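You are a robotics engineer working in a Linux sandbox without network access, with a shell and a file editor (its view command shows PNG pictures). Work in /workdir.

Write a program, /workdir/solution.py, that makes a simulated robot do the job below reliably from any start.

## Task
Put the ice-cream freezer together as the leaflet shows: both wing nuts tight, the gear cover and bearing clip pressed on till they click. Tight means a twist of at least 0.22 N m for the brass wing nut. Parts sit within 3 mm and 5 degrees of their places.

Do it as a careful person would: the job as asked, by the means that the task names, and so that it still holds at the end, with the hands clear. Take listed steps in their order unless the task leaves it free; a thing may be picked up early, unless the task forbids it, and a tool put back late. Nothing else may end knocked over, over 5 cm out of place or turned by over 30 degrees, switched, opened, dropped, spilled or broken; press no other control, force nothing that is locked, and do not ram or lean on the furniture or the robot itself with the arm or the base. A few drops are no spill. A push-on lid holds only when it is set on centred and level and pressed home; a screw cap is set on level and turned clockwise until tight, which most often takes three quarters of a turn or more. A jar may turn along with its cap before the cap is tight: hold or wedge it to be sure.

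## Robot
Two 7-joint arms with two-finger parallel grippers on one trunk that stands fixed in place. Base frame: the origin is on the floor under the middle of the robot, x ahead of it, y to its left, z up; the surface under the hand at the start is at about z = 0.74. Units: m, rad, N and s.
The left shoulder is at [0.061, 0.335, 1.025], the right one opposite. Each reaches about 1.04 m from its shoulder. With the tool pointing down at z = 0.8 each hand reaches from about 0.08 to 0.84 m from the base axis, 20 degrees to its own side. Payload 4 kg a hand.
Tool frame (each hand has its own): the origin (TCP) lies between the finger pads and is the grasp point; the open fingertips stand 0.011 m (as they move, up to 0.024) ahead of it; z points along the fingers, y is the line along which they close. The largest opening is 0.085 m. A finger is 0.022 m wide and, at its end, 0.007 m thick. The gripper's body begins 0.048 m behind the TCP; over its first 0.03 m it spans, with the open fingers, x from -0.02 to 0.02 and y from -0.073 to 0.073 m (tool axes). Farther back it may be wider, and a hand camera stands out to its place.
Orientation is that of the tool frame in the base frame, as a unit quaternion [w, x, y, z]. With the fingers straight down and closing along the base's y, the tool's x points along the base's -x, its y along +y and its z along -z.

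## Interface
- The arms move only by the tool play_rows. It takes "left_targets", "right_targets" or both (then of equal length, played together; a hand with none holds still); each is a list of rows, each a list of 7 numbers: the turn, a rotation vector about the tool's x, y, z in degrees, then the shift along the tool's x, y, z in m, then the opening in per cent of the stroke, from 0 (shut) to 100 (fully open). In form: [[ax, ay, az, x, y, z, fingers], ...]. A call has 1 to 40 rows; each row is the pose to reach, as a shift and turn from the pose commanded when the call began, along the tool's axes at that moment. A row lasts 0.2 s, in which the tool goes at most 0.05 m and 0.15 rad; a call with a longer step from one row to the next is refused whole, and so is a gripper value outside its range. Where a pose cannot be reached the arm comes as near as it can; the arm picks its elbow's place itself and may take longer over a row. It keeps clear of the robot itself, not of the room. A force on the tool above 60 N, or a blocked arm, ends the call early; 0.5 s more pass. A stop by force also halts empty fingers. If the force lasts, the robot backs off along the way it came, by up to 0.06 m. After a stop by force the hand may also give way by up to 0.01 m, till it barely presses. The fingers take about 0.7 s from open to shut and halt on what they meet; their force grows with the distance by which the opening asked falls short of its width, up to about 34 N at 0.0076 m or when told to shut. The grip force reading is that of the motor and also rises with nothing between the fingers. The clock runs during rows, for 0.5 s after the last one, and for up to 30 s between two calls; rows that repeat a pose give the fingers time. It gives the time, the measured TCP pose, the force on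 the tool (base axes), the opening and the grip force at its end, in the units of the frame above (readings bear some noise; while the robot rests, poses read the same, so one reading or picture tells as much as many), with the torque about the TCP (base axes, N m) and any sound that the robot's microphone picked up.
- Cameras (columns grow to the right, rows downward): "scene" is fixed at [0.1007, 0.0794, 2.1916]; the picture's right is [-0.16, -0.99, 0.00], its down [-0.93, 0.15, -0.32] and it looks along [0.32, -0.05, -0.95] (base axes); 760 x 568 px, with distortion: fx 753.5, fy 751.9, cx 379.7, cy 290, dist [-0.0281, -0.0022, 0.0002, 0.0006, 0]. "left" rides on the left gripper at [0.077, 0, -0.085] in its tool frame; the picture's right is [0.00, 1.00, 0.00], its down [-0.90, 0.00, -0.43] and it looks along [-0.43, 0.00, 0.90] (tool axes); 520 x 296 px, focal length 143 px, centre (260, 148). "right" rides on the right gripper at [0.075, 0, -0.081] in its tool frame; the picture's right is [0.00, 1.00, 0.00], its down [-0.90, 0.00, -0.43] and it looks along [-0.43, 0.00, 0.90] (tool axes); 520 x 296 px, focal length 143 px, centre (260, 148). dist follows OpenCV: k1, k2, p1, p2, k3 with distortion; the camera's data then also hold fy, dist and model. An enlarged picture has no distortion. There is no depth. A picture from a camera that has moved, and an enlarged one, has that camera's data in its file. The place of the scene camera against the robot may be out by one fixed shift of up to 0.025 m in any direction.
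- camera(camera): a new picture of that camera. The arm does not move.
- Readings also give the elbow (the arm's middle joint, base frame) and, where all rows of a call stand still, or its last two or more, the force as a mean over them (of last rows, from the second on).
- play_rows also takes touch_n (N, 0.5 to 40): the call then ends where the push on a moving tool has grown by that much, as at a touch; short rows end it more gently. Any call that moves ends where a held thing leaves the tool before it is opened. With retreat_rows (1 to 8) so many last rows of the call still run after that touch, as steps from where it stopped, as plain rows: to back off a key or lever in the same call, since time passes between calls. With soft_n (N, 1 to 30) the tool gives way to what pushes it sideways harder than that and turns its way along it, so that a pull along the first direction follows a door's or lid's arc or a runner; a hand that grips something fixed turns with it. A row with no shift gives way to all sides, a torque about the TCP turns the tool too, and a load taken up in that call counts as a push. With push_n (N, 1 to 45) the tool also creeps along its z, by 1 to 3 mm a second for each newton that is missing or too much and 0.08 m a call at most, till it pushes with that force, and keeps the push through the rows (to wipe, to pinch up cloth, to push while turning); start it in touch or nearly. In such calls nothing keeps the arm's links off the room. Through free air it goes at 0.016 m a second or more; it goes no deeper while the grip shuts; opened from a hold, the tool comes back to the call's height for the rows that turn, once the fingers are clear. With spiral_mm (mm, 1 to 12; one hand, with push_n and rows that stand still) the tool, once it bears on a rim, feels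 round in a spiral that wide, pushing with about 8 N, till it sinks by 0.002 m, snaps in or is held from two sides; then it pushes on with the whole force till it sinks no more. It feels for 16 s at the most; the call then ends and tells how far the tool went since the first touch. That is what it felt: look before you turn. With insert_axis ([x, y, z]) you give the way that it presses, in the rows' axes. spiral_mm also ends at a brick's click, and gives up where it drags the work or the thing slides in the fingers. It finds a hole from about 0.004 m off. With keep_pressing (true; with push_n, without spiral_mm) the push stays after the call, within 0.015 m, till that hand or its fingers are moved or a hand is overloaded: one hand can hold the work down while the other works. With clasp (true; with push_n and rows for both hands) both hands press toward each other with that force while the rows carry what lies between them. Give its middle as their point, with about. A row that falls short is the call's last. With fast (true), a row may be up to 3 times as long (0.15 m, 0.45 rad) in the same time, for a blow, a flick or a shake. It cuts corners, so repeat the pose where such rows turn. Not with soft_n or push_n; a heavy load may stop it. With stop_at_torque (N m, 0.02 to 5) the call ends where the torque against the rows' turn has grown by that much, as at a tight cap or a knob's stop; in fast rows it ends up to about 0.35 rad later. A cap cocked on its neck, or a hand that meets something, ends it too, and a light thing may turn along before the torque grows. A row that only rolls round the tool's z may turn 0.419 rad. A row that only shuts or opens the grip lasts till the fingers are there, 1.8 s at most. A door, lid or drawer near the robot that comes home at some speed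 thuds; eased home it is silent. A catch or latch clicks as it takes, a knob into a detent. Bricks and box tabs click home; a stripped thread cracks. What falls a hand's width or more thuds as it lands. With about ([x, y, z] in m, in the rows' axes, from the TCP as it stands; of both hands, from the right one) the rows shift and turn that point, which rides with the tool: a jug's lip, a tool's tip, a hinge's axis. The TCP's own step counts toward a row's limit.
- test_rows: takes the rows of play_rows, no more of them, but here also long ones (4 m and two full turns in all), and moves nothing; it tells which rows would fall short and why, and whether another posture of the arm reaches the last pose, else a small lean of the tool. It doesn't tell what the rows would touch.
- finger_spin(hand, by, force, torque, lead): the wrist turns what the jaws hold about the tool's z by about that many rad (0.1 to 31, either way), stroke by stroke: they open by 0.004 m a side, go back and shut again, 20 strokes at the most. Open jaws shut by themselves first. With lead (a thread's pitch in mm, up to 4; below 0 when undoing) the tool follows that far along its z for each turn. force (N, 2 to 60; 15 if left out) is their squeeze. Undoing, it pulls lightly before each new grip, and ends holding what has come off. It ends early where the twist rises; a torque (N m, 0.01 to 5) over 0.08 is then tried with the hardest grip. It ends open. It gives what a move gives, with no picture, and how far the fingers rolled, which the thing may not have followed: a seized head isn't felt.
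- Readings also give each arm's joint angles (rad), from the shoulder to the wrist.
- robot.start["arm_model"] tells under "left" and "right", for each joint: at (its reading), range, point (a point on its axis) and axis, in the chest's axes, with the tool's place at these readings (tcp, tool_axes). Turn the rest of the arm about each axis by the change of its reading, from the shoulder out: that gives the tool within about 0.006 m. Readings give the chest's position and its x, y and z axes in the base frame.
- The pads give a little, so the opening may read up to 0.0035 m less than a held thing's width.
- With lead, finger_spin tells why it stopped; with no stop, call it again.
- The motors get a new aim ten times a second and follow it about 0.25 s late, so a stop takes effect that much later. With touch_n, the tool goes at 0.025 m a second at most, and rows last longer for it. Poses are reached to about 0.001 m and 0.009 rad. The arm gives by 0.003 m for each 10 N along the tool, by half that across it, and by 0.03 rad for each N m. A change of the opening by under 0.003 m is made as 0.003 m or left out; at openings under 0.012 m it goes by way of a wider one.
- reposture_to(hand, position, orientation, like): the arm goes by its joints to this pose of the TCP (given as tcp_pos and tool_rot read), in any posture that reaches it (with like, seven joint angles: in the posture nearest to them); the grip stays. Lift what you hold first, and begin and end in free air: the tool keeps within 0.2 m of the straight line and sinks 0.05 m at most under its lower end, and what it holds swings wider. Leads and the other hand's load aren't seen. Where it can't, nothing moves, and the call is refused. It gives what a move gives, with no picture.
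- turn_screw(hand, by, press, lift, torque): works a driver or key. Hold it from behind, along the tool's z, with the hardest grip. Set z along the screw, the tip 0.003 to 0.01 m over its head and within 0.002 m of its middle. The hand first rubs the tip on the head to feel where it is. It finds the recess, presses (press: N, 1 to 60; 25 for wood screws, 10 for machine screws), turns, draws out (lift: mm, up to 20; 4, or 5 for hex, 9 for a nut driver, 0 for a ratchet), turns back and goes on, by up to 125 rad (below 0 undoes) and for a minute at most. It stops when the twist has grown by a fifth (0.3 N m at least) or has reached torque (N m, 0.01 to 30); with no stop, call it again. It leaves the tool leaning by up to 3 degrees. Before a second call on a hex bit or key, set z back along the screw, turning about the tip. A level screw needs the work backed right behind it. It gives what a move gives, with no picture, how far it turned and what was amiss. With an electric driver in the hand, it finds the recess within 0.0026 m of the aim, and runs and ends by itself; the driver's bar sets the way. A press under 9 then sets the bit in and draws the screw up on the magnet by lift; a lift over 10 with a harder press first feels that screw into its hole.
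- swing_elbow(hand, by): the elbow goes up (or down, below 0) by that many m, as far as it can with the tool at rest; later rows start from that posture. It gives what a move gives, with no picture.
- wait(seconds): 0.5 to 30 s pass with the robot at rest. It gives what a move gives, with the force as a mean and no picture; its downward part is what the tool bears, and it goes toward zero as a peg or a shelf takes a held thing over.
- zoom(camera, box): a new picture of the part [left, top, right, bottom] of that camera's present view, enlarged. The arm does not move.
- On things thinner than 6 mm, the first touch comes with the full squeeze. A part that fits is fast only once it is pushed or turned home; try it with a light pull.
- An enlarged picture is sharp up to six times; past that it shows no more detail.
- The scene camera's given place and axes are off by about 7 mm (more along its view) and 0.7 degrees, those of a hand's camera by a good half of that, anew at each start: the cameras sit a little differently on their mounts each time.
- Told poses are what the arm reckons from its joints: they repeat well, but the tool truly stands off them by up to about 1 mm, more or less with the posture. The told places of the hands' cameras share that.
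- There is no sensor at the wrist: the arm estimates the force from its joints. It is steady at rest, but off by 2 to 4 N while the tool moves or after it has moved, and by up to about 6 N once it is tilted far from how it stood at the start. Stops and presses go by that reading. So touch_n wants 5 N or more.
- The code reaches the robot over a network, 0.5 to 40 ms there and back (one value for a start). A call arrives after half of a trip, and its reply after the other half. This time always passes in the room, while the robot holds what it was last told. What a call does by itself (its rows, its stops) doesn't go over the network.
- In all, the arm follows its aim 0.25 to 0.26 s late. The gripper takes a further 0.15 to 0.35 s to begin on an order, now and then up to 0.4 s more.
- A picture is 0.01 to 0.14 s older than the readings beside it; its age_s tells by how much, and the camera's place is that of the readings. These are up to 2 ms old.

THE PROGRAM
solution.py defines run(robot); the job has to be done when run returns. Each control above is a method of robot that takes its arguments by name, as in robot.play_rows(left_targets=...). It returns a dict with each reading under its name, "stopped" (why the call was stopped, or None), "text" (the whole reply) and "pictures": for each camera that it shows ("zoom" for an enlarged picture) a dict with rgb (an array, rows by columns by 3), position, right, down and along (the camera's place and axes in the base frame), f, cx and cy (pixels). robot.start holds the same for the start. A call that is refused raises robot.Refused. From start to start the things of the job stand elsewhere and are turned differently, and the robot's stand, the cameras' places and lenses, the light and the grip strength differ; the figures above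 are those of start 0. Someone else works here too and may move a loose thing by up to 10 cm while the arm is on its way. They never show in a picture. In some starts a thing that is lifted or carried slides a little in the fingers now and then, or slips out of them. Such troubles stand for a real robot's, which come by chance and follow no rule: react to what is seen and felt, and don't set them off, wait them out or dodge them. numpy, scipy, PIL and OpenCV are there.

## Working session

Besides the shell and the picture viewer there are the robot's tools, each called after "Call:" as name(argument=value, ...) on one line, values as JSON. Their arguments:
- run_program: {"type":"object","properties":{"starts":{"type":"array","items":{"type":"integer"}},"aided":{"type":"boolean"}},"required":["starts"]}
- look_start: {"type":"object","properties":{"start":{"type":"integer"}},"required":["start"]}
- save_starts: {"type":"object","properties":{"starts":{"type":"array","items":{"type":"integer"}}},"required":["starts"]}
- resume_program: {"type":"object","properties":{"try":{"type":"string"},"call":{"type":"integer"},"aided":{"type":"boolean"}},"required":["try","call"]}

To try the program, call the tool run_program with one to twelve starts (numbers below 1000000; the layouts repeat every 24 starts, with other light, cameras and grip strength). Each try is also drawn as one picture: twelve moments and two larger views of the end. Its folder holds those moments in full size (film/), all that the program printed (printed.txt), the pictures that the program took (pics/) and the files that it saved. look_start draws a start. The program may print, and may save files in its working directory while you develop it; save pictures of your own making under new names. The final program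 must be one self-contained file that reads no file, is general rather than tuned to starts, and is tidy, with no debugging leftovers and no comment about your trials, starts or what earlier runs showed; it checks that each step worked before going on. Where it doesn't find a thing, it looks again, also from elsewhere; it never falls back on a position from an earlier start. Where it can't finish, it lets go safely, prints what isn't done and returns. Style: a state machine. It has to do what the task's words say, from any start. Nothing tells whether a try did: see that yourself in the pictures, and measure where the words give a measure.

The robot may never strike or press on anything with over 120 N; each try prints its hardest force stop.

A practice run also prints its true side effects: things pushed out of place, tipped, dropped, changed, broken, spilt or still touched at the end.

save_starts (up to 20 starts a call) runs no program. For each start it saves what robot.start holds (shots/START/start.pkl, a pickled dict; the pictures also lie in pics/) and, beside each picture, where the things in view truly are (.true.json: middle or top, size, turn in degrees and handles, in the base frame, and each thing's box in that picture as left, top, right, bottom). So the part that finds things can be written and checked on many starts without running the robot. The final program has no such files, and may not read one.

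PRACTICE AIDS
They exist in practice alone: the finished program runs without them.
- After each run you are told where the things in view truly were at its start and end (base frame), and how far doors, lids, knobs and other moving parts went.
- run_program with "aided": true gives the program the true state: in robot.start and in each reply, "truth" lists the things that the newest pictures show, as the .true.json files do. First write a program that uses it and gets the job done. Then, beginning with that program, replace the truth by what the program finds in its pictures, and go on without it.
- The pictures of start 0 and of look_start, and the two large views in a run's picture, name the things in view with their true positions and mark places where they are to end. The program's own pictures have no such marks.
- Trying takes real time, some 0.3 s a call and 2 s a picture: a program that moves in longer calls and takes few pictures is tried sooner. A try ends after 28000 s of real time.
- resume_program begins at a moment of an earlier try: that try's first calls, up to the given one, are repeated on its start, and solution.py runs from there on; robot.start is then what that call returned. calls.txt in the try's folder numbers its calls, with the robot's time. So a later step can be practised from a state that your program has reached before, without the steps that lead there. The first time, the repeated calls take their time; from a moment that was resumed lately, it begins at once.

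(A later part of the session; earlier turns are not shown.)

```bash
cd /workdir; cat src/g_job.py
```

```text
# ----------------------------------------------------------------------------------------------------------- the job

TOUCH = 7.0                             # N: the push that counts as a touch
HEAVY = 8.0                             # N: more than any part weighs
SEEN = 0.42                             # the share of its edges that a thing must show in a close picture
IN_HAND = (1, 0.3, 2, 0.5, 3, 0.5)      # how a part can slide between the fingers, in the tool frame
SURE = 0.5                              # the same before a part is put on it, and once it is in place
TIGHT = 0.33                            # N m: what a nut must be measured to bear
MOST_TROUBLES, MOST_GRASPS = 8, 16      # in one step
LOOKOUTS = ((510, 450), (770, 450), (770, 270), (770, 90), (630, 30), (510, 90), (510, 270))
PARTS = (STAND, FRAME, LID, CAN, DASHER, CRANK, COVER, SCRAPER, GEAR, SPACER, CLIP, NUT)    # in the order of the search


class Job:
    """The state machine. Each state is a method that does one thing, checks it, and returns the next state."""

    def __init__(self, robot):
        self.robot = robot
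        self.arms = [Arm(robot, "left"), Arm(robot, "right")]
        self.things, self.tried = [], []
        self.todo = [(step, places) for step in STEPS for places in step.places]
        self.ground = []            # places where things have stood, and which are therefore on the table
        self.finger_views = {}
        self.calibrated = False
        self.arm, self.part, self.plan = self.arms[0], None, None
        self.place = None           # where the part goes, in its base's frame; None if it is only moved aside
        self.origin = None          # where it can be put back, on what, and how it is held
        self.troubles = self.surveys = self.attempts = 0

    def run(self):
        state = self.wake
        while state:
            try:
                state = state()
            except (Trouble, ValueError, self.robot.Refused) as trouble:
                print(f"Trouble: {trouble}")
                self.troubles += 1
                state = self.recover if self.troubles <= MOST_TROUBLES else self.give_up

    # what the states share

    def find(self, kind):
        for thing in self.things:
            if thing.kind is kind:
                return thing
        raise Trouble(f"the {kind.name} was not found")

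    def loose(self, kind):
        return [thing for thing in self.things if thing.kind is kind and not thing.done]

    def other(self, arm):
        return self.arms[1 - self.arms.index(arm)]

    @property
    def step(self):
        return self.todo[0][0]

    @property
    def base(self):
        return self.find(self.step.base)

    def safe_height(self, arm, tool):
        """The height at which the tool, turned like this, and its load pass over everything."""
        top = max([TABLE + 175] + [thing.points[:, 2].max() for thing in self.things if thing is not arm.load])
        hang = 25.0 if arm.load is None else -(apply(arm.load.local, arm.load.shape.points) @ tool[2, :3]).min()
        return top + 20 + max(hang, 25.0)

    def travel(self, arm, goal, opening=None):
        """Goes to the goal with the other arm out of the way, unless that one is offering a part."""
        if self.other(arm).load is None:
            self.park(self.other(arm))
        self.arm = arm
        self.go(arm, goal, opening)

    def go(self, arm, goal, opening=None):
        """Goes up, across and down."""
        if norm((arm.pose - goal)[:3, 3]) < 2 and norm(turn_of(inv(arm.pose) @ goal)) < 1 and opening is None:
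            return
        height = max(self.safe_height(arm, arm.pose), self.safe_height(arm, goal))
        corners = [shifted(end, z=height - end[2, 3]) for end in (arm.pose, goal) if end[2, 3] < height - 1]
        arm.move(*corners, goal, opening=opening)

    def park(self, arm):
        if norm(arm.pose - arm.parking) > 10:
            self.go(arm, arm.parking)

    def ease(self, arm):
        """Lifts the hand clear and parks it with the arm in an easy posture."""
        rise = self.safe_height(arm, arm.pose) + 50 - arm.pose[2, 3]
        if rise > 0:
            arm.play(arm.line(arm.pose, shifted(arm.pose, z=rise), 20))
        arm.unwind(arm.parking)

    def look_down_on(self, point, size, turned_like, higher=0.0):
        """Looks at the point and its surroundings from above, past the hand and its load."""
        arm = self.arm
        around = [apply(pose(*point, yaw=a), (radius, 0, 0)) for a in range(0, 360, 45) for radius in (size / 3, size / 7)]
        self.travel(arm, arm.viewpoint(np.array([point, *around]), turned_like, self.safe_height(arm, turned_like) + higher))
        return arm.look(point, size)

    def see_tub(self, turned_like):
        """Finds the tub anew, since work on it may push it about."""
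        tub = self.find(TUB)
        known, views = tub.pose, [self.look_down_on(apply(tub.pose, (0, 0, 125)), 270, turned_like, 15)]
        for offsets, enough in (((0,), 0.6), ((0, -12, 12), 0.5)):
            guesses = [shifted(known, x, y) for x, y in product(offsets, offsets)]
            if best_fit(tub, guesses, views, self.things, ROUND) > enough:
                return self.see_turn(views, 21)
        tub.pose = known
        raise Trouble("the tub is not where it was")

    def see_turn(self, views, most):
        """Finds how the tub is turned, up to so far from what is known. Leaves it as it is if the studs do not show."""
        tub, built = self.find(TUB), [thing.kind for thing in self.things if thing.done]
        known, tub.shape = tub.pose, BRIDGE if FRAME in built else POSTS if built.count(SPACER) == 2 else EARS
        share = best_fit(tub, turned(known, range(-most, most + 1, 7)), views, self.things, (1, 1, 0, 0, 0, 4), COARSE[1:])
        tub.shape, tub.pose = TUB.shape, pose(*known[:3, 3], yaw=yaw_of(tub.pose if share > 0.52 else known))

    def height(self, goal):
        return self.arm.pose[2, 3] - goal[2, 3]

    def lower(self, goal, height, step):
        """Lowers the tool to that height above the goal, unless it meets something. Gives the height left."""
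        for _ in range(4):
            before = self.height(goal)
            self.arm.glide(backed(goal, self.arm.grip, height), step, touch_n=TOUCH)
            if self.height(goal) < height + 1.2 or before - self.height(goal) < 1:
                break
        return self.height(goal)

    def sink(self, seat, entries):
        """Lowers the held part to its seat, easing it in wherever it catches. Tells whether it got there."""
        arm, held = self.arm, self.part.local
        arm.heard, carrying, near_enough = "", arm.force[2], min([8, *np.divide(entries, 2)])
        for entry in (*entries, 0):
            goal = seat @ held @ pose(self.step.asides.get(entry, 0)) @ inv(held)
            for height, step in ((entry + 9, 5), (entry + 4, 2.5), (entry - 4, 1.5)):
                if self.height(goal) > height + 1 and self.lower(goal, height, step) > height + 1.5:
                    break
            past = max(entry - 2.6, 2)
            if self.height(seat) > max(entry + 3, near_enough) and not self.attempts:
                return False
            if self.height(seat) > past:
                arm.bear_down(12, self.height(seat) - past)
            if entry and (self.height(seat) > past or self.height(seat) > 3 and arm.force[2] > carrying + 6):
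                arm.feel_round()
            if self.height(seat) > max(past + 1, near_enough):
                return False
        return True

    def follow_slide(self):
        """Looks at the held part, and takes account of it if it has clearly slid or swung between the fingers."""
        arm, part = self.arm, self.part
        held, pads = part.pose, arm.pose @ pose(z=advance(arm.grip.width) + 3)
        views = [arm.look(part.middle, 2.2 * part.shape.size)]
        freedom, swings = IN_HAND, (0, -7, 7, -15, 15) + (-30, 30, -45, 45) * part.toppled
        if part.kind is CLIP:
            freedom, swings = IN_HAND[:4] + (0, 0), (0,)
        unmoved = fit(part, views, self.things, np.multiply(freedom, 0.05), FINE[2:], pads) - SEEN
        shown = edges_shown(part, views, self.things) + 1
        guesses = [shifted(pads @ pose(pitch=swing) @ inv(pads) @ held, z=-drop)
                   for drop, swing in product((0, 3, 6, 10, 15), swings)]
        moved = best_fit(part, guesses, views, self.things, freedom, FINE[1:], pads) - SEEN
        moved *= min(edges_shown(part, views, self.things) / shown, 1)      # hiding faint edges is no better fit
        if moved <= max(unmoved + (0.03 if self.attempts else 0.09), 0):
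            part.pose = held

    def let_go(self, anchor):
        arm, part = self.arm, self.part
        part.ride_on(anchor)
        arm.release()
        arm.move(shifted(arm.pose, z=max(30.0, part.points[:, 2].max() + 40 - arm.pose[2, 3])), step=20)

    # finding things

    def wake(self):
        """Moves the hands aside and finds, from its own fingers, how each camera sits."""
        for arm in self.arms:
            with suppress(self.robot.Refused):
                arm.unwind(arm.parking)
            self.park(arm)
        for arm in self.arms:
            arm.set_fingers(45)
            view, results = arm.look(apply(arm.pose, (0, 0, -3)), 60), []
            for offset in product((-6, 0, 6), repeat=3):
                arm.mount = rigid(arm.told_mount, CAMERA + offset)
                results.append((fit_mount(arm, [view], (2.5, 1.5, 1, 0.6, 0.4, 0.25)), arm.mount))
            share, arm.mount = max(results, key=lambda result: result[0])
            if share < 0.5:
                raise Trouble(f"the {arm.side} camera does not show the fingers")
            self.finger_views[arm] = [view]
        return self.survey

    def survey(self):
        """Looks over the whole table for every part that is not yet in place, and again from other spots if one lacks."""
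        views = []
        for _ in range(2):
            dx, dy = ((0, 0), (50, -60), (-40, 60))[self.surveys % 3]
            self.surveys += 1
            for arm, (x, y) in product(self.arms, LOOKOUTS):
                spot = np.array([x + dx, arm.sign * (y + dy), TABLE])
                self.travel(arm, arm.over(spot, pose(pitch=-20 if x > 600 else 0) @ DOWN, 1100), STROKE)
                views.append(arm.look(spot, 340))
            search = Search(views, [])
            self.find_tub(search)
            self.find_parts(search)
            if len(self.things) > sum(kind.count for kind in PARTS):
                break
        self.ground += [point[:2] for thing in self.things for point in thing.points if point[2] < TABLE + 2]
        return self.choose if self.calibrated else self.calibrate

    def find_tub(self, search):
        built = [thing for thing in self.things if thing.done]
        if not built:
            tub = Thing(TUB, pose(z=TABLE))
            if not search.locate(tub):
                raise Trouble("the tub was not found")
            tub.pose = pose(*tub.pose[:3, 3], yaw=wrap(yaw_of(tub.pose) + 45, 180) - 45)
            tub.done, built = True, [tub]
            self.things.append(tub)
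        else:
            tub, yaw = built[0], yaw_of(built[0].pose)
            if search.refit(tub, built[1:]) < 0.55 and not search.locate(tub, built[1:]):
                raise Trouble("the tub was not found again")
            tub.pose = pose(*tub.pose[:3, 3], yaw=yaw + wrap(yaw_of(tub.pose) - yaw, 180))
            self.see_turn(search.best_views(tub), 42)
        for thing in built:
            search.add(thing)

    def find_parts(self, search):
        """Looks for each part on the table, on the stand, and on the freezer if it was last there."""
        for kind in PARTS:
            perched = [thing for thing in self.loose(kind) if isinstance(thing.anchor, Thing) and thing.anchor.done]
            if kind is SCRAPER:
                perched += [Thing(kind, stand.pose @ at, stand) for stand in search.known if stand.kind is STAND
                            for at in ON_STAND]
            for _ in range(kind.count - sum(thing.kind is kind for thing in search.known)):
                shares = {thing: search.refit(thing) for thing in perched if thing not in search.known}
                if max(shares.values(), default=0) < 0.6:
                    for fall in kind.lies:
                        if fall is None or self.surveys > 1:
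                            thing = Thing(kind, pose(z=TABLE) @ (fall or kind).rest, fall=fall)
                            shares[thing] = search.locate(thing)
                if max(shares.values(), default=0) > FOUND:
                    search.add(max(shares, key=shares.get))
        self.things = search.known

    def calibrate(self):
        """Refines the cameras' mounts by looking at the tub with the wrist turned three ways."""
        tub = self.find(TUB)
        for arm in self.arms[::-1]:
            views, first = [], arm.mount
            for turn in (-120, 0, 120):
                self.travel(arm, pose(*tub.pose[:2, 3], 1010, yaw=arm.bearing(tub.pose @ DOWN) + turn) @ DOWN)
                views.append(arm.look(apply(tub.pose, (0, 0, 120)), 250))
            best_fit(tub, turned(tub.pose, (0, -10, 10)), views, (), FLAT, COARSE[:4])
            if fit_mount(arm, self.finger_views[arm], COARSE, tub, views) < 0.55:
                arm.mount = first
                raise Trouble("the tub is not where it was")
        self.calibrated = True
        return self.choose

    # deciding

    def choose(self):
        """Picks the next thing to move, and the way to hold it."""
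        if not self.todo:
            return self.finish
        if len(self.tried) >= MOST_GRASPS:
            return self.give_up
        offering = [Thing(Kind("hand", hand_shape(round(arm.width), None, True)), arm.pose) for arm in self.arms if arm.load]
        planner = Planner([arm for arm in self.arms if arm.load is None], self.things + offering,
                          4 if self.troubles < 3 else 1.5, self.tried)
        for arm in planner.arms:
            if arm.cramped:
                self.ease(arm)
        if not self.choose_tub(planner):
            if self.choose_nut():
                return self.run_down
            if not self.choose_early(planner):
                self.choose_part(planner)
        if self.plan is None and not self.choose_room(planner):
            raise Trouble(f"there is no way to take the {self.part.kind.name}")
        self.tried.append(self.part.pose @ self.plan.hold)
        self.attempts = 0
        return self.approach

    def choose_part(self, planner):
        step, base = self.step, self.base
        parts, entries = self.loose(step.kind), [entry for entry in self.todo if entry[0] is step]
        if not parts:
            raise Trouble(f"the {step.kind.name} was not found")
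        if all(part.toppled for part in parts):
            return self.choose_fallen(planner, parts[0])
        parts = [part for part in parts if part.anchor in self.arms] or [part for part in parts if not part.toppled]
< truncated lines 298-402 >
...         arm.move(backed(part.pose @ self.plan.hold, grip, rise - 6))
        raise Trouble(f"the {part.kind.name} is not where it was")

    def lies_otherwise(self, views, share):
        """Tries every way in which the part may have come to lie, and takes one that fits clearly better."""
        part, enough, best = self.part, max(share + 0.05, 0.6), 0.0
        middle, others = part.middle, [thing for thing in self.things if thing is not part]
        for fall in part.kind.lies:
            guess = Thing(part.kind, part.shape.resting((fall or part.kind).rest), fall=fall)
            guesses = [pose(*middle[:2], TABLE, yaw=a) @ guess.pose for a in range(0, 360, 20)]
            if (seen := best_fit(guess, guesses, views, others)) > max(enough, best):
                best, part.pose, part.fall = seen, guess.pose, fall
        return best > 0

    def grasp(self):
        arm, part, giver = self.arm, self.part, self.other(self.arm)
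        pick = part.pose @ self.plan.hold
        if self.lower(pick, 8, 5) > 10 or self.lower(pick, 0, 3) > 2.5:
            raise Trouble(f"the fingers met something on their way down to the {part.kind.name}")
        if arm.grip is SHUT:
            return self.push
        arm.set_fingers(0)
        if arm.grip.axial and arm.width < 2:        # this is the cylinder's closed end, and the fingers have pushed it along
            part.pose = part.pose @ pose(z=107, roll=180)
            arm.release()
            return self.choose
        if abs(arm.width - arm.grip.width) > 3.2:
            raise Trouble(f"the fingers did not close on the {part.kind.name}")
        if part.kind is TUB:
            return self.slide_tub
        self.origin = part.pose, part.anchor, self.plan.hold
        part.ride_on(arm)
        arm.load = part
        if giver.load is part:
            giver.release()
            giver.play([giver.pose @ pose(z=-170)] * 2)
            giver.unwind(giver.parking)
            stand = self.find(STAND)
            peg = min((stand.pose @ at for at in ON_STAND), key=lambda peg: arm.strain(peg @ self.plan.hold))
            self.origin = peg, stand, self.plan.hold
        fit(part, [arm.look(part.middle, 2.2 * part.shape.size)], self.things,
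            FLAT if part.symmetry and part.kind is not GEAR else ROUND)
        return self.lift

    def lift(self):
        arm, part, (where, anchor, hold) = self.arm, self.part, self.origin
        start = upright(part.pose) @ inv(part.local) if part.kind is SCRAPER and not part.fall else arm.pose
        clear, resting = shifted(start, z=25), min(arm.force[2], 0)
        aside = (0, 0) if anchor else Planner([arm], self.things, 1.5).way_out(part, clear, arm.grip)
        arm.move(shifted(start, z=2), shifted(start, z=7), step=10)
        if resting - arm.force[2] > HEAVY:
            arm.move(start)
            self.let_go(anchor)
            raise Trouble(f"the {part.kind.name} is caught on something")
        arm.move(clear, shifted(clear, *aside), step=10)
        self.origin = shifted(where, *aside), anchor, hold
        if part.toppled and not part.fall.righting:
            return self.hand_over
        return self.set_down if self.place is None else self.aim

    def hand_over(self):
        """Turns a fallen part upright in the air, and offers it to the other hand."""
        arm, part = self.arm, self.part
        self.go(arm, shifted(arm.parking, 120, -100 * arm.sign))
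        self.follow_slide()
        hold = inv(part.local)
        facing, rising = np.degrees([np.arctan2(hold[1, 2], hold[0, 2]), np.arcsin(hold[2, 2])])
        offer = pose(470, -60 * arm.sign, 1080, yaw=-90 * arm.sign, pitch=max(rising + 8, 0))     # the tool has to dip
        arm.unwind(offer @ pose(yaw=-facing) @ rigid(hold[:3, :3], 0))
        arm.cramped, part.fall = True, None
        return self.choose

    def push(self):
        """Pushes the part along with the shut fingers, and then looks for it anew."""
        self.arm.glide(self.plan.place @ self.plan.hold, 4, touch_n=15)
        self.arm.grip = None
        return self.survey

    def slide_tub(self):
        """Eases the tub off the table by its wall, and slides it to where both studs are within reach."""
        arm, tub = self.arm, self.part
        hold = inv(tub.pose) @ arm.pose
        change = (*(self.plan.place - tub.pose)[:2, 3], wrap(yaw_of(self.plan.place) - yaw_of(tub.pose)))
        path = [slid(tub.pose, np.multiply(change, share)) @ hold for share in np.linspace(0, 1, 30)]
        arm.play([shifted(tool, z=5) for tool in path] + path[-1:] * 2)
        tub.pose = arm.pose @ inv(hold)
        tub.pose = pose(*tub.pose[:2, 3], TABLE, yaw=yaw_of(tub.pose))
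        arm.release()
        self.see_tub(arm.pose)
        return self.choose

    # putting it down

    def aim(self):
        """Looks at the tub, and from straight above at what takes the part."""
        step, base = self.step, self.base
        seat = base.pose @ self.place @ inv(self.part.local)
        self.see_tub(seat)
        views = [self.look_down_on(apply(base.pose, spot), step.window, seat)
                 for spot in step.spots or [(*self.place[:2, 3], 175)]]
        guesses = [base.pose @ pose(yaw=a) for a in ((0, -18, 18, -36, 36) if base.kind is DASHER else (0,))]
        freedom = (3, 3, 0, 0, 0, 4 if step.spots and base.kind is not CAN else 0)
        if best_fit(base, guesses, views, self.things, freedom, COARSE[2:]) < SURE:
            raise Trouble(f"the {base.kind.name} is not where it was")
        return self.insert

    def insert(self):
        arm, step, part = self.arm, self.step, self.part
        place = self.base.pose @ self.place
        self.travel(arm, shifted(place @ inv(part.local), z=step.entries[0] + 18))
        self.follow_slide()
        seat = place @ inv(part.local)
        arm.move(shifted(seat, z=step.entries[0] + 12))
        if self.sink(seat, step.entries):
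            return self.release
        self.attempts += 1
        if self.attempts == 3:
            raise Trouble(f"the {part.kind.name} does not go in")
        arm.move(shifted(arm.pose, z=step.entries[0] + 12 - self.height(seat)), step=10)
        return self.aim

    def set_down(self):
        """Puts the part down at the planned spot on the table. A fallen one topples from there, and is looked for anew."""
        part = self.part
        self.lay(self.plan.place, None, self.plan.hold)
        if part.fall:
            return self.survey
        if best_fit(part, [part.pose], [self.arm.look(part.middle, 2.4 * part.shape.size)], self.things) < SEEN:
            raise Trouble(f"the {part.kind.name} is not where it was put down")
        return self.choose

    def put_back(self):
        where, anchor, hold = self.origin
        self.lay(upright(where) if anchor else where, anchor, hold)
        return self.survey

    def lay(self, where, anchor, hold):
        """Lets the part down, feeling its way from as high as it would hang if it had swung, and lets go."""
        arm, part, entries = self.arm, self.part, self.step.entries if anchor else ()
        tool, hang = where @ hold, norm(apply(part.local, part.shape.points)[:, ::2], axis=1).max()
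        self.travel(arm, shifted(tool, z=max(TABLE + hang - tool[2, 3], 20, *entries) + 20))
        self.attempts += 1
        if anchor:
            self.follow_slide()
            tool = where @ inv(part.local)
        self.sink(tool, entries)
        part.pose = where
        self.let_go(anchor)

    def release(self):
        self.let_go(self.base)
        return self.run_down if self.step.kind is NUT else self.check

    def press(self):
        """Presses the part home with the lowest spot of the fingertips, until it clicks."""
        arm, part = self.arm, self.part
        top = apply(part.pose, (0, 0, part.shape.points[:, 2].max()))
        tool = arm.within_reach(pose(*top, yaw=yaw_of(self.plan.place @ self.plan.hold)) @ DOWN @ pose(z=-11 - advance(0)))
        lowest = np.clip(-tool[2, :2] / 0.07, -1, 1) * (9.5, 6)
        tool = rigid(tool[:3, :3], top) @ pose(*-lowest, -11 - advance(0))
        self.travel(arm, shifted(tool, z=20), 0)
        self.lower(tool, 9, 5)
        self.lower(tool, -10, 1.5)
        arm.bear_down(42, 10)
        arm.play([shifted(arm.pose, z=rise) for rise in (0, 5, 15, 25, 25)])
        if "snap" not in arm.heard:
            raise Trouble(f"the {part.kind.name} does not click home")
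        return self.tick_off

    # the wing nuts

    def see_nut(self, turn=0.0):
        """Fits the nut on its stud, after the fingers have turned it by so much. Gives how far it has lagged behind."""
        nut = self.part
        expected = nut.pose @ pose(z=-PITCH * turn / 360, yaw=-turn)
        nut.screwed += turn
        if best_fit(nut, turned(expected, range(0, 180, 20)), [self.arm.look(nut.middle, 60)], self.things,
                    (1.5, 1.5, 1.5, 0, 0, 15), COARSE[3:]) < 0.62:
            nut.pose = expected
            raise Trouble("the wing nut is not where its stud was")
        lag = wrap(yaw_of(nut.pose) - yaw_of(expected) - 70, 180) + 70 if turn else 0
        nut.screwed -= lag
        return lag

    def behind_wings(self, angle, opening):
        """Sets the fingers round the nut, that far behind its wings. Gives how far the wrist can turn from there."""
        arm, nut = self.arm, self.part
        bearing = arm.bearing(nut.pose @ DOWN)
        turn = wrap(yaw_of(nut.pose) + 90 + angle - bearing - 40, 180) + 40
        tool = pose(*nut.pose[:3, 3], yaw=bearing + turn) @ pose(z=12.5) @ DOWN @ pose(z=-11 - advance(opening))
        arm.roll(arm.coordinates(arm.pose)[3] - bearing - turn, 23)
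        if self.lower(tool, 0, 3) > 2.5:
            raise Trouble("the fingers met something on their way down to the wing nut")
        arm.set_fingers(opening)
        return turn + 110

    def run_down(self):
        """Sweeps the wings round with half-closed fingers, and counts the turn until the nut is about to bear."""
        nut = self.part
        above = over_stud(self.base.pose, self.place[0, 3])
        arm = self.arm = min(self.arms, key=lambda arm: max(arm.stretch(above), REACH + (arm is not self.arm)))
        if self.troubles:
            self.see_tub(above)
        self.travel(arm, pose(*nut.pose[:3, 3]) @ pose(z=58) @ DOWN, 56)
        arm.grip, arm.cramped = NUT.grips[0], True
        self.see_nut()
        while nut.screwed < FREE_TURN - 12:
            turn = min(self.behind_wings(50, 38) - 21, 184, FREE_TURN - nut.screwed)
            nut.done = True             # from now on it is fast on the tub
            arm.roll(turn + 21, 23, PITCH * turn / 360)
            arm.set_fingers(56)
            if self.see_nut(turn) > 25:
                break
        return self.tighten

    def tighten(self):
        """Turns the nut on in small steps, and measures the twist by how it falls when the fingers let go."""
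        arm, nut = self.arm, self.part
        for attempt in range(8):
            self.behind_wings(75, 28)
            torques, turn = [], -37
            for step in [10] * 3 + [2] * 30:
                arm.roll(step, step)
                torques, turn = torques + [arm.torque], turn + step
                slipped = norm((arm.pose - nut.pose)[:2, 3]) > 4
                if slipped or arm.torque - np.percentile(torques, 35) > TIGHT + 0.08 + 0.015 * attempt:
                    break
            arm.set_fingers(56)
            borne = torques[-1] - arm.torque
            self.see_nut(max(turn, 0))
            if borne > TIGHT and nut.local[2, 3] < NUT_HOME + 2:
                nut.local = pose(*self.place[:2, 3], NUT_HOME, yaw=yaw_of(nut.local))
                self.let_go(self.base)
                return self.tick_off
            if turn > 50 and nut.screwed < FREE_TURN - 12:
                return self.run_down
        raise Trouble("the wing nut does not get tight")

    # checking

    def check(self):
        """Looks whether the part sits in its place, and not higher or aside. One that does not is taken up again."""
        arm, part, step = self.arm, self.part, self.step
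        rests, size = step.rests or [self.place], 2.4 * part.shape.size
        part.local = rests[0]
        self.travel(arm, shifted(arm.pose, z=max(0, self.safe_height(arm, arm.pose) - arm.pose[2, 3])), 60)
        turned_like = arm.pose
        views = [arm.look(part.middle, size), self.look_down_on(part.middle, size, turned_like, 10)]
        self.see_tub(turned_like)
        place = upright(self.base.pose @ self.place)
        freedom = (2, 2, 0, 25 * (step.kind is CRANK), 0, 4 * bool(step.kind.symmetry))
        shares, aside = [], (0, 0)
        for z in (10, 4.5, 0):
            guesses = [shifted(self.base.pose @ rest, *xy, z) for rest in rests for xy in {(0, 0), aside}]
            shares.append(best_fit(part, guesses, views, self.things, freedom, COARSE[2:], place))
            aside = tuple((part.pose - place)[:2, 3])
        if shares[-1] < max(SURE, max(shares) - 0.05) or norm(aside) > 4.5:
            raise Trouble(f"the {part.kind.name} is not in its place")
        if step.kind is FRAME:
            part.pose = place
        if step.kind is CAN:
            part.pose = pose(*part.pose[:3, 3], yaw=yaw_of(self.base.pose))
        return self.press if step.clicks and "snap" not in arm.heard else self.tick_off

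    def tick_off(self):
        self.part.done = True
        self.todo.pop(0)
        self.troubles, self.tried = 0, []
        return self.choose

    def finish(self):
        for arm in self.arms:
            self.park(arm)
        print("The freezer is put together.")

    # when something has gone wrong

    def recover(self):
        """Gets the hands clear, puts back what they still hold, and starts again from a fresh look."""
        for arm in (self.arm, self.other(self.arm)):
            if arm.load is not None and not arm.holds:
                self.part.ride_on(None)
                if self.place is not None:      # it may have dropped into its place, so that is looked at too
                    self.part.anchor, self.part.local = self.base, self.place
            if arm.grip and not arm.holds:
                arm.release()
            if arm.cramped or arm is self.arm and not arm.holds:
                self.ease(arm)
        for arm in self.arms:
            if arm.holds:
                self.arm = arm
                return self.put_back
        return self.survey if len(self.finger_views) == len(self.arms) else self.wake

    def give_up(self):
        """Lets go safely and says what is left undone."""
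        with suppress(Trouble, ValueError, self.robot.Refused):
            if self.recover() == self.put_back:
                self.put_back()
                self.park(self.arm)
        print("Not done: " + ", ".join(step.kind.name for step, _ in self.todo))


def run(robot):
    Job(robot).run()
```

```bash
cd /workdir; sed -n 295,405p src/g_job.py
```

```text
        if all(part.toppled for part in parts):
            return self.choose_fallen(planner, parts[0])
        parts = [part for part in parts if part.anchor in self.arms] or [part for part in parts if not part.toppled]

        def direct(part, places):
            return planner.move(part, [base.pose @ place for place in places], step.entries[0])

        plans = {(i, j): direct(part, entry[1]) for i, part in enumerate(parts) for j, entry in enumerate(entries)}
        costs = {pair: plan.cost if plan else 100 for pair, plan in plans.items()}
        i, j = min(plans, key=lambda pair: 1.01 * costs[pair] + costs.get((1 - pair[0], 1 - pair[1]), 0))
        self.todo.insert(0, self.todo.pop(j))
        self.part, self.plan = parts[i], plans[i, j]
        self.place = inv(base.pose) @ self.plan.place if self.plan else None
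        if self.plan is None and step.kind is not SCRAPER:
            self.plan = planner.relocation(self.part, self.ground, lambda: direct(self.part, entries[j][1]))

    def choose_fallen(self, planner, part):
        """Picks a fallen part, to hand it over or stand it up; or to move it first, if it lies too awkwardly for that."""
        def righted():
            return planner.relocation(part, self.ground, turns=part.fall.righting)

        self.part, self.place = part, None
        if part.fall.righting:
            self.plan = righted() or planner.relocation(part, self.ground, righted, yaws=range(105, 256, 15))
        else:
            self.plan = planner.move(part, [part.pose], 20)

    def choose_nut(self):
        """Picks a nut that already sits on a stud but is not yet tight."""
        for nut, (index, (step, places)) in product(self.things, enumerate(self.todo[:2])):
            if nut.kind is step.kind is NUT and norm((self.find(TUB).pose @ places[0] - nut.pose)[:3, 3]) < 14:
                self.part, self.place = nut, places[0]
                self.todo.insert(0, self.todo.pop(index))
                nut.ride_on(self.base)
                nut.local[:2, 3] = self.place[:2, 3]
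                return True
        return False

    def choose_tub(self, planner):
        """Picks the tub, to slide it a little, if it stands too far away or too close to a part."""
        tub = self.find(TUB)
        if self.step.kind not in (CAN, FRAME, NUT) or planner.studs_in_reach(tub.pose, 4) and planner.leaves_room(tub):
            return False
        self.part, self.plan, self.place = tub, planner.shift(tub), None
        return self.plan is not None

    def choose_room(self, planner):
        """Makes room for the hands: moves aside what keeps them from the part, or pushes the part itself into the open."""
        part, tub, roomy = self.part, self.find(TUB), replace(planner, slack=planner.slack + 6)
        neighbours = sorted((thing for thing in self.things if thing is not part and thing.kind.grips and not thing.anchor),
                            key=lambda thing: thing.shape.gap(apply(inv(thing.pose), part.points)).min())

        def free():
            return roomy.can_take(part, self.things)

        def moves():
            for thing in neighbours:
                if planner.can_take(part, [t for t in self.things if t is not thing and not (t.done and thing is tub)]):
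                    yield thing, planner.shift(tub, free) if thing is tub else planner.relocation(thing, self.ground, free)
            if not part.anchor:
                yield part, planner.push(part, self.ground)
            for thing in neighbours[:2]:
                if thing is not tub and norm(thing.middle - part.middle) < thing.shape.size + part.shape.size + 20:
                    yield thing, planner.relocation(thing, self.ground)

        self.part, self.plan = next((move for move in moves() if move[1]), (part, None))
        self.place = None
        return self.plan is not None

    def choose_early(self, planner):
        """Picks a later part that would be hard to get at under the frame and the crank, to move it aside now."""
        if self.step.kind is not FRAME:
            return False
        frame = Thing(FRAME, self.base.pose @ self.todo[0][1][0])
        crank = Thing(CRANK, frame.pose @ HANDLE_DOWN)
        frame.done = crank.done = True
        staying = [thing for thing in self.things if thing.done or thing.kind in (STAND, COVER, CLIP)]
        later = Planner(self.arms, staying + [frame, crank], 12)
        for step in STEPS[-2:]:
            for part in self.loose(step.kind):
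                def direct():
                    return later.move(part, [frame.pose @ place for place in step.places[0]], step.entries[0])
                if not direct() and (plan := planner.relocation(part, self.ground, direct)):
                    self.part, self.plan, self.place = part, plan, None
                    return True
        return False

    # taking a part

    def approach(self):
        """Brings the hand over the part, and looks until two pictures agree on where it lies."""
        arm, part, grip = self.plan.arm, self.part, self.plan.grip
        rise = max(30.0, part.points[:, 2].max() + 40 - (part.pose @ self.plan.hold)[2, 3])
        self.travel(arm, backed(part.pose @ self.plan.hold, grip, rise), grip.width + grip.play)
        arm.grip = grip
        for look in range(4):
            before = part.pose
            turns = (0, -15, 15, -30, 30) if look == 0 and part.kind in (SCRAPER, GEAR, NUT, CLIP) else (0,)
            guesses = [before @ inv(part.rest) @ pose(yaw=a) @ part.rest for a in turns]
            views = [arm.look(part.middle, 2.4 * part.shape.size)]
            share = best_fit(part, guesses, views, self.things, FLAT if part.symmetry else ROUND)
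            if look == 0 and self.surveys > 1 and part.kind.falls and not part.anchor and self.lies_otherwise(views, share):
                return self.choose
            if share < SEEN:
                break
            if look and norm((part.pose - before)[:3, 3]) < 1:
                return self.grasp
            arm.move(backed(part.pose @ self.plan.hold, grip, rise - 6))
        raise Trouble(f"the {part.kind.name} is not where it was")

    def lies_otherwise(self, views, share):
```

```bash
cd /workdir; ls runs | tail -8; cat dev/resume.py | cut -c1-220 | head -40; cat dev/stopafter.py; cat dev/hook.py; python3 dev/lg.py 032_start263 0 400 "" 230 | head -70
```

```text
028_start260
028_start261
028_start262
028_start263
029_start263
030_start263
031_start263
032_start263

R_TOLD={'left': [[0.0008817656198468679, -0.9024955751654854, -0.4306982230008746], [0.9999993504173897, 0.001106864426997374, -0.0002720587045600964], [0.000722256318861414, -0.43069770333478646, 0.9024959649150516]], '
R_THINGS=[('tub', [[-0.011244540725149688, 0.9999367781534392, 0.0, 650.4032625740408], [-0.9999367781534392, -0.011244540725149688, -0.0, 34.232440474723425], [-0.0, 0.0, 0.9999999999999999, 740.0], [0.0, 0.0, 0.0, 1.0]
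KINDS={k.name:k for k in list(globals().values()) if isinstance(k,Kind)}
_init=Arm.__init__
def init(s,robot,side):
    robot.start.setdefault('pictures',{})[side]=dict(right=(1,0,0),down=(0,1,0),along=(0,0,1))
    if side+'_tool_rot' not in robot.start: robot.start.update({k:v for k,v in robot.wait(seconds=0.5).items() if k!='pictures'})
    _init(s,robot,side); s.told_mount=np.array(R_TOLD[side]); s.mount=np.array(R_MOUNTS[side]); s.opening=min(s.width,85)
Arm.__init__=init
def wake(s):
    for n,T,rest,done,a in R_THINGS:
        t=Thing(KINDS[n],np.array(T),fall=next((f for f in KINDS[n].falls if np.allclose(f.rest,rest)),None)); t.done=done; s.things.append(t)
    for t,(n,T,rest,done,a) in zip(s.things,R_THINGS):
        if a is not None: t.ride_on(s.things[a])
        elif done and t.kind is not TUB: t.ride_on(s.find(next(x.base for x in STEPS if x.kind is t.kind)))
    s.todo=[(STEPS[a],STEPS[a].places[b]) for a,b in [(2, 0), (3, 0), (4, 0), (4, 1), (5, 0), (6, 0), (6, 1), (7, 0), (8, 0), (9, 0), (10, 0)]]; s.calibrated=True; s.ground=[p[:2] for t in s.things for p in t.points if p
    return s.choose
Job.wake=wake
_tick=Job.tick_off
def tick_off(s):
    r=_tick(s); G['ticks']=G.get('ticks',0)+1
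    return None if G['ticks']>=globals().get('STOP_AFTER',1) else r
Job.tick_off=tick_off


# ================= development hooks =================
import pickle, time, traceback, os, warnings
warnings.filterwarnings('ignore', 'Gimbal')
AIDED_SURVEY = True
LOG = open('log.txt', 'w', buffering=1); VIEWS = []; FITS = []; G = dict(truth=[], t=0, job=None, state='', n=0)
NAMES = {'wooden freezer tub': TUB, 'cream cylinder': CAN, 'dasher': DASHER, 'white scraper': SCRAPER, 'cylinder lid': LID, 'blue gear frame': FRAME,
         'black spacer': SPACER, 'brass crown gear': GEAR, 'freezer crank': CRANK, 'brass wing nut': NUT, 'blue gear cover': COVER, 'black bearing clip': CLIP}
def L(*a): print(f"[{G['n']:3d} {G['t']:6.1f}]", *a, file=LOG)
def f1(v, n=1): return '(' + ' '.join(f'{x:.{n}f}' for x in np.ravel(v)) + ')'
def P6(T): return f1(np.r_[T[:3, 3], Rotation.from_matrix(T[:3, :3]).as_euler('ZYX', degrees=True)])
def true_pose(t):
    k = NAMES[t['name']]; c = np.array(t['centre']) * 1000; z = t['foot_top_z'][0] * 1000; yaw = t['yaw']
    if k is FRAME: return pose(*c[:2], z, yaw=yaw) @ pose(y=-37)
    if k is SCRAPER: return pose(*c, yaw=yaw, pitch=t['tilt']) @ pose(-6.2, z=46)
    if k is CRANK: return pose(*c[:2], 740, yaw=yaw - 68.6) @ pose(-29.4, 26.7) @ k.rest
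    return pose(*c[:2], z, yaw=yaw)
def near_truth(th):
    c = [t for t in G['truth'] if NAMES.get(t['name']) is th.kind]
    return min(c, key=lambda t: norm(np.array(t['centre']) * 1000 - th.middle)) if c else None
def tstr(th):
    t = near_truth(th)
    return '' if t is None else f"TRUE {f1(true_pose(t)[:3, 3], 0)} yaw {t['yaw']:.0f} tilt {t['tilt']}"
class Spy:
    def __init__(s, r): s.r = r; s.start = r.start; s.Refused = r.Refused; G['truth'] = r.start.get('truth') or []
    def __getattr__(s, name):
        fn = getattr(s.r, name)
        def call(**k):
            G['n'] += 1
            r = fn(**k); G['t'] = r.get('time', G['t'])
            if r.get('truth'): G['truth'] = r['truth']
            if name not in ('camera', 'zoom'):
                h = k.get('hand') or ('left' if 'left_targets' in k else 'right'); rows = k.get(h + '_targets', [])
                o = {a: (np.round(b, 2).tolist() if not isinstance(b, str) else b) for a, b in k.items() if 'targets' not in a and a != 'hand'}
                x = {a: b for a, b in r.items() if not (a.split('_')[0] in ('left', 'right') or a.startswith('chest') or 'joints allow' in a or a in ('text', 'time', 'truth', 'pictures', 'stopped', 'stops so far'))}
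                q = r[h + '_tool_rot']; T = rigid(Rotation.from_quat(q[1:] + q[:1]).as_matrix(), 1000 * np.array(r[h + '_tcp_pos']))
                err = ''
                if rows and G.get('from') is not None:
                    w = G['from'] @ twist(np.r_[np.array(rows[-1][3:6]) * 1000, rows[-1][:3]]); err = 'e' + f1(np.r_[T[:3, 3] - w[:3, 3], turn_of(T @ inv(w))])
                L(' ', h[0], name if name != 'play_rows' else f'{len(rows)}r', o or '', P6(T @ DOWN), err, 'F' + f1(r[h + '_ft_force'], 0), f"Tz{r[h + '_ft_torque'][2]:.2f} w{1000 * r[h + '_grip_width']:.1f} J{np.degrees(r[h + '_joint angles'][5]):.0f},{np.degrees(r[h + '_joint angles'][6]):.0f},{1000 * r[h + '_elbow'][2]:.0f}", r['stopped'] or '', x or '')
            return r
        return call
_read = Arm.read
def read(s, r): _read(s, r); G.setdefault('last', {})[s.side] = s.pose
Arm.read = read
_pr = Spy.__getattr__
def ga(s, name):
    c = _pr(s, name)
    def call(**k):
        G['from'] = G['last']['left' if 'left_targets' in k else 'right'] if name == 'play_rows' else None
        return c(**k)
    return call
Spy.__getattr__ = ga
_view_of = Arm.view_of
def view_of(s, p):
    v = _view_of(s, p); v.id = len(VIEWS)
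    VIEWS.append(dict(rgb=v.rgb, f=p['f'], cx=p['cx'], cy=p['cy'], side=s.side, tool=v.tool, width=v.width, mount=s.mount, truth=G['truth'], state=G['state'], call=G['n'], told_mount=s.told_mount))
    return v
Arm.view_of = view_of
def snap(things): return [(t.kind.name, t.pose, t.rest, t.done) for t in things]
_fit = fit
def note(th, a, views, others, freedom, blurs, r):
    d = inv(a) @ th.pose
    FITS.append(dict(kind=th.kind.name, before=a, after=th.pose, rest=th.rest, views=[v.id for v in views], others=snap([o for o in others if o is not th]), freedom=freedom, blurs=blurs, share=r, state=G['state'], mounts={x.side: x.mount for x in G['job'].arms}))
    L(f'  FIT#{len(FITS) - 1}', th.kind.name, [v.id for v in views], f'share {r:.2f}', 'd' + f1(np.r_[d[:3, 3], turn_of(d)]), P6(th.pose), tstr(th))
def fit(th, views, others, freedom=FLAT, blurs=FINE, about=None):
    a = th.pose; r = _fit(th, views, others, freedom, blurs, about)
    if not G.get('quiet'): note(th, a, views, others, freedom, blurs, r)
    return r
_best = best_fit
def best_fit(th, guesses, views, others, freedom=FLAT, blurs=COARSE, about=None):
    q = G.get('quiet'); G['quiet'] = True; a = th.pose if len(guesses) == 0 else guesses[0]; r = _best(th, guesses, views, others, freedom, blurs, about); G['quiet'] = q
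    if not q: note(th, a, views, others, freedom, blurs, r)
    return r
_loc = Search.locate
def locate(s, th, riders=()):
    G['quiet'] = True; r = _loc(s, th, riders); G['quiet'] = False; keep = th.pose; L('  LOCATE', r); s.refit(th, riders); th.pose = keep
    return r
Search.locate = locate
_fm = fit_mount
def fit_mount(arm, fv, blurs, thing=None, views=()):
    r = _fm(arm, fv, blurs, thing, views)
    if thing: L('  MOUNT', arm.side, f'{r:.2f}', P6(inv(rigid(arm.told_mount, CAMERA)) @ arm.mount), P6(thing.pose), tstr(thing))
    return r
_sink = Job.sink
def sink(s, seat, entries):
    r = _sink(s, seat, entries); L('  SUNK', s.part.kind.name, r, f'{s.height(seat):.1f}', 'off', f1((s.arm.pose - seat)[:2, 3])); return r
Job.sink = sink
_fs = Job.follow_slide
def follow_slide(s):
    a = s.part.pose; t0 = time.process_time(); _fs(s); d = inv(a) @ s.part.pose; t = near_truth(s.part)
    tr = '' if t is None else f"true {f1(true_pose(t)[:3, 3] - a[:3, 3], 0)} tilt {t['tilt']}"
    L('  SLIDE' if norm(d - np.eye(4)) > 1e-6 else '  held', s.part.kind.name, f1(np.r_[(s.part.pose - a)[:3, 3], turn_of(d)]), tr, f'cpu {time.process_time() - t0:.1f}')
Job.follow_slide = follow_slide
_sn = Job.see_nut
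def see_nut(s, turn=0.0):
    r = _sn(s, turn); L('  NUT', f'turn {turn:.0f} lag {r:.0f} screwed {s.part.screwed:.0f}'); return r
Job.see_nut = see_nut
SNAPS = []
_print = print
def print(*a, **k):
    _print(*a, **k) if k or not str(a[0]).startswith('Trouble') else None
    if not k: L('!!', *a)
def dev_run(robot):
    job = G['job'] = Job(Spy(robot))
    for name in STATES:
        def wrapped(fn=getattr(job, name), name=name):
            G['state'] = name
            t0 = time.process_time()
            if name == 'choose': SNAPS.append(dict(call=G['n'], mounts={x.side: x.mount for x in job.arms}, todo=[(STEPS.index(a), [i for i, p in enumerate(a.places) if p is b][0]) for a, b in job.todo], things=[(*x, job.things.index(t.anchor) if t.anchor in job.things else None) for x, t in zip(snap(job.things), job.things)]))
            L('==', name, job.todo[0][0].kind.name if job.todo else '')
            r = fn()
            if name == 'choose' and r == job.approach:
                L('  PLAN', job.plan.arm.side, 'reloc' * (job.place is None), job.part.kind.name, f'cost {job.plan.cost:.1f}', P6(job.part.pose @ job.plan.hold @ DOWN), '->', P6(job.plan.place @ job.plan.hold @ DOWN), f'cpu {time.process_time() - t0:.1f}')
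            return r
        setattr(job, name, wrapped)
    try: job.run()
    except Exception: L(traceback.format_exc()); print(traceback.format_exc()[-700:])
    finally:
        pickle.dump(dict(views=VIEWS, fits=FITS, snaps=SNAPS, told={x.side: x.told_mount.tolist() for x in job.arms}, things=snap(job.things), mounts={x.side: x.mount for x in job.arms}), open('dev.pkl', 'wb'))
        print('left', len(job.todo), 't', G['t'])
run = dev_run
STATES = 'wake survey calibrate choose approach grasp lift hand_over push slide_tub aim insert set_down put_back release press run_down tighten check tick_off finish recover give_up'.split()
0 == wake cream cylinder
0 == choose scraper
0 PLAN left reloc scraper cost 4.6 (664.6 201.6 767.7 -86.2 -30.0 0) -> (664.6 201.6 767.7 -86.2 -30.0 0) cpu 0.1
0 == approach scraper
1 l 12r  (663.4 201.7 809.6 -86.1 -30.1 -0.1) e(-1.2 0.1 -0.4) F(2 0 1) Tz-0.27 w20.4 J54,102,1263  
2 FIT#0 scraper [0] share 0.86 d(0.1 0.5 -0.3 -0.2) (669.3 124.1 751.0 93.7 -78.8 0) TRUE (663 214 763) yaw 94 tilt 79
3 l 2r  (664.5 202.4 804.1 -86.2 -29.5 0) e(0.2 0.5 0.1) F(2 1 -0) Tz-0.21 w20.4 J54,102,1260  
4 FIT#1 scraper [1] share 0.85 d(0 -0.2 -0.1 0) (669.5 124.2 751.0 93.6 -78.8 0) TRUE (663 214 763) yaw 94 tilt 79
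4 == grasp scraper
5 l 6r t (664.7 201.8 775.5 -86.1 -29.9 -0.1) e(0.1 -0.3 -0.2) F(1 -0 -0) Tz-0.27 w20.4 J51,104,1242  
6 l 3r t (664.5 201.8 767.8 -86.7 -30.0 0) e(-0.1 -0.3 0.1) F(3 -1 -0) Tz-0.36 w20.4 J51,104,1237  
7 l 2r  (664.5 201.8 767.8 -86.7 -30.0 0) e(0 0 0) F(3 -1 -0) Tz-0.34 w6.1 J51,104,1237  
8 FIT#2 scraper [2] share 0.82 d(0 0.2 0.1 0) (669.3 124.1 751.0 93.6 -78.8 0) TRUE (662 214 763) yaw 95 tilt 79
8 == lift scraper
9 l 3r  (664.2 201.8 774.9 -86.7 -30.0 0) e(-0.3 0 0.1) F(2 -0 -0) Tz-0.48 w6.1 J51,104,1241  
10 l 7r  (679.0 205.8 792.2 -86.6 -29.9 0) e(0 0.1 -0.6) F(2 -0 0) Tz-0.31 w6.1 J55,102,1241  
10 == hand_over scraper
11 l 29r  (520.7 351.6 1079.8 -0.2 0 -0.3) e(0.7 1.6 -0.2) F(0 -2 0) Tz0.11 w6.1 J85,8,1418  
12 FIT#3 scraper [3] share 0.70 d(0 0.1 -0.1 -0.1) (579.6 351.3 1026.3 0.5 -71.2 179.5) TRUE (585 352 1037) yaw 1 tilt 109
12 FIT#4 scraper [3] share 0.73 d(1.4 0.2 -0.2 -0.5 0.8 0.4) (579.9 351.2 1027.7 -0.7 -72.0 -179.8) TRUE (585 352 1037) yaw 1 tilt 109
12 held scraper (0 0 0 0) true (5 0 11) tilt 109 cpu 0.5
13 l reposture_to {position: [0.47, -0.06, 1.08], orientation: [-0.46, -0.53, 0.54, -0.47], like: [-0.33, 0.15, 0, 1.55, 0, 1.4, 0.33]} (470.4 -59.9 1079.7 -93.4 -82.2 3.4)  F(3 3 -1) Tz-0.82 w6.1 J15,96,1165  
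13 == choose scraper
13 PLAN right  scraper cost 2.8 (470.3 -133.3 1139.5 90.4 -46.6 -0.3) -> (652.1 47.1 879.0 89.8 -20.0 0) cpu 0
13 == approach scraper
14 r 28r  (470.1 -133.4 1178.7 90.4 -46.6 0.2) e(-0.2 -0.1 -0.9) F(1 -3 -2) Tz0.23 w22.9 J72,71,1385  
15 FIT#5 scraper [4] share 0.75 d(-1.7 1.0 0 0 0 -0.4) (469.3 -122.5 1130.1 89.9 -26.6 0) TRUE (470 -81 1137) yaw 90 tilt 27
16 r 2r  (469.3 -135.0 1172.8 89.9 -46.5 -0.3) e(0 -0.1 0) F(3 -3 -2) Tz0.30 w22.9 J70,72,1386  
17 FIT#6 scraper [5] share 0.77 d(-0.3 0 0 0 0 0.5) (469.3 -122.7 1130.0 90.4 -26.6 -0.3) TRUE (470 -81 1137) yaw 90 tilt 27
17 == grasp scraper
18 r 6r t (469.2 -135.3 1146.8 90.4 -46.6 -0.2) e(-0.2 -0.2 0.2) F(0 -2 -2) Tz0.16 w22.9 J67,74,1381  
19 r 3r t (469.6 -134.3 1138.3 90.4 -46.6 -0.2) e(0.2 0.8 -0.3) F(2 -3 -3) Tz0.21 w22.9 J66,74,1379  
20 r 2r  (469.6 -134.2 1138.3 90.4 -46.6 -0.2) e(0 0.1 0) F(2 -4 -2) Tz0.20 w14.5 J66,74,1379  
21 l 2r  (470.1 -60.0 1079.7 -93.3 -82.1 3.3) e(-0.3 -0.1 0) F(2 4 -1) Tz-0.65 w19.9 J15,96,1165  
22 l 5r  (469.6 108.7 1103.8 -93.3 -82.1 3.3) e(-0.4 0.3 0.7) F(2 3 -3) Tz-0.51 w19.9 J39,95,1188  
23 l reposture_to {position: [0.4, 0.45, 1.08], orientation: [0, 1.0, 0, 0], like: [-0.33, 0.15, 0, 1.55, 0, 1.4, 0.33]} (399.7 450.2 1079.7 0.2 -0.2 -0.1)  F(1 -1 1) Tz0.11 w19.9 J80,19,1443  
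24 FIT#7 scraper [6] share 0.74 d(0.5 0.1 0 0 0 -1.3) (469.2 -122.3 1130.2 89.0 -26.6 0.4) TRUE (470 -81 1137) yaw 90 tilt 27
24 == lift scraper
25 r 8r  (469.5 -129.7 1150.3 90.6 -20.0 -0.3) e(-0.1 -0.4 0.5) F(1 -3 -3) Tz-0.17 w14.5 J84,58,1411  
26 r 5r  (469.9 -129.7 1167.1 90.0 -20.1 0.3) e(0.3 -0.4 -0.7) F(1 -0 -2) Tz-0.01 w14.5 J88,57,1410  
26 == aim scraper
27 r 10r  (626.4 -32.9 1063.3 91.0 -19.8 -0.4) e(-12.0 -8.6 9.2) F(2 -2 -2) Tz0.13 w14.5 J94,44,1251  {right hand out of reach, approached as far as the arm can: row 8 (row 8: joint 1 at its end (1 is at the shoulder); short by 0.009
28 r 2r  (628.2 -32.7 1062.1 90.6 -20.4 -0.4) e(-10.2 -8.4 8.0) F(1 -1 -0) Tz0.16 w14.5 J93,44,1250  {right hand out of reach, approached as far as the arm can: row 1 (row 1: joint 1 at its end (1 is at the shoulder); short by 0.015 
28 !! Trouble: the right arm could not reach its goal
28 == recover scraper
29 r 3r  (628.1 -33.9 1065.8 90.6 -20.4 -0.4) e(-0.1 -1.2 -23.2) F(2 -1 -1) Tz0.04 w14.5 J94,44,1252  {right hand out of reach, approached as far as the arm can: row 1 (row 1: joint 1 at its end (1 is at the shoulder); short by 0.003
30 !! Trouble: it found no way there; nothing moved
30 == recover scraper
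30 == put_back scraper
31 r 21r  (629.2 -32.9 1065.6 90.6 -20.4 -0.4) e(-82.9 -479.4 76.9) F(2 -1 -1) Tz0.07 w14.5 J94,44,1251  {right hand out of reach, approached as far as the arm can: row 1 (row 1: joint 1 at its end (1 is at the shoulder); short by 0.
31 !! Trouble: the right arm could not reach its goal
31 == recover scraper
32 r 2r  (629.2 -32.8 1068.7 90.6 -20.4 -0.4) e(0 0.1 -20.3) F(2 -1 -1) Tz0.15 w14.5 J94,44,1252  {right hand out of reach, approached as far as the arm can: row 1 (row 1: joint 1 at its end (1 is at the shoulder); short by 0.009 m a
33 !! Trouble: it found no way there; nothing moved
33 == recover scraper
33 == put_back scraper
34 r 21r  (630.2 -32.8 1068.7 90.0 -20.8 -0.4) e(-81.9 -479.3 80.0) F(2 -2 -2) Tz-0.03 w14.5 J94,44,1252  {right hand out of reach, approached as far as the arm can: row 1 (row 1: joint 1 at its end (1 is at the shoulder); short by 0
34 !! Trouble: the right arm could not reach its goal
34 == recover scraper
35 r 2r  (630.3 -33.1 1073.1 90.0 -20.8 -0.4) e(0.1 -0.3 -15.8) F(2 -2 -3) Tz0.00 w14.5 J94,44,1253  {right hand out of reach, approached as far as the arm can: row 1 (row 1: joint 1 at its end (1 is at the shoulder); short by 0.006 
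36 !! Trouble: it found no way there; nothing moved
36 == recover scraper
36 == put_back scraper
37 r 21r  (631.4 -33.1 1073.0 90.3 -20.9 -1.0) e(-80.7 -479.6 84.3) F(1 -1 -3) Tz0.01 w14.5 J94,44,1254  {right hand out of reach, approached as far as the arm can: row 1 (row 1: joint 1 at its end (1 is at the shoulder); short by 0.
37 !! Trouble: the right arm could not reach its goal
37 == recover scraper
38 r 2r  (632.1 -33.3 1076.8 89.7 -21.4 -0.9) e(0.7 -0.2 -12.1) F(2 -1 -2) Tz0.14 w14.5 J93,44,1259  {right hand out of reach, approached as far as the arm can: row 1 (row 1: joint 1 at its end (1 is at the shoulder); short by 0.004 
39 !! Trouble: it found no way there; nothing moved
39 == recover scraper
39 == put_back scraper
```

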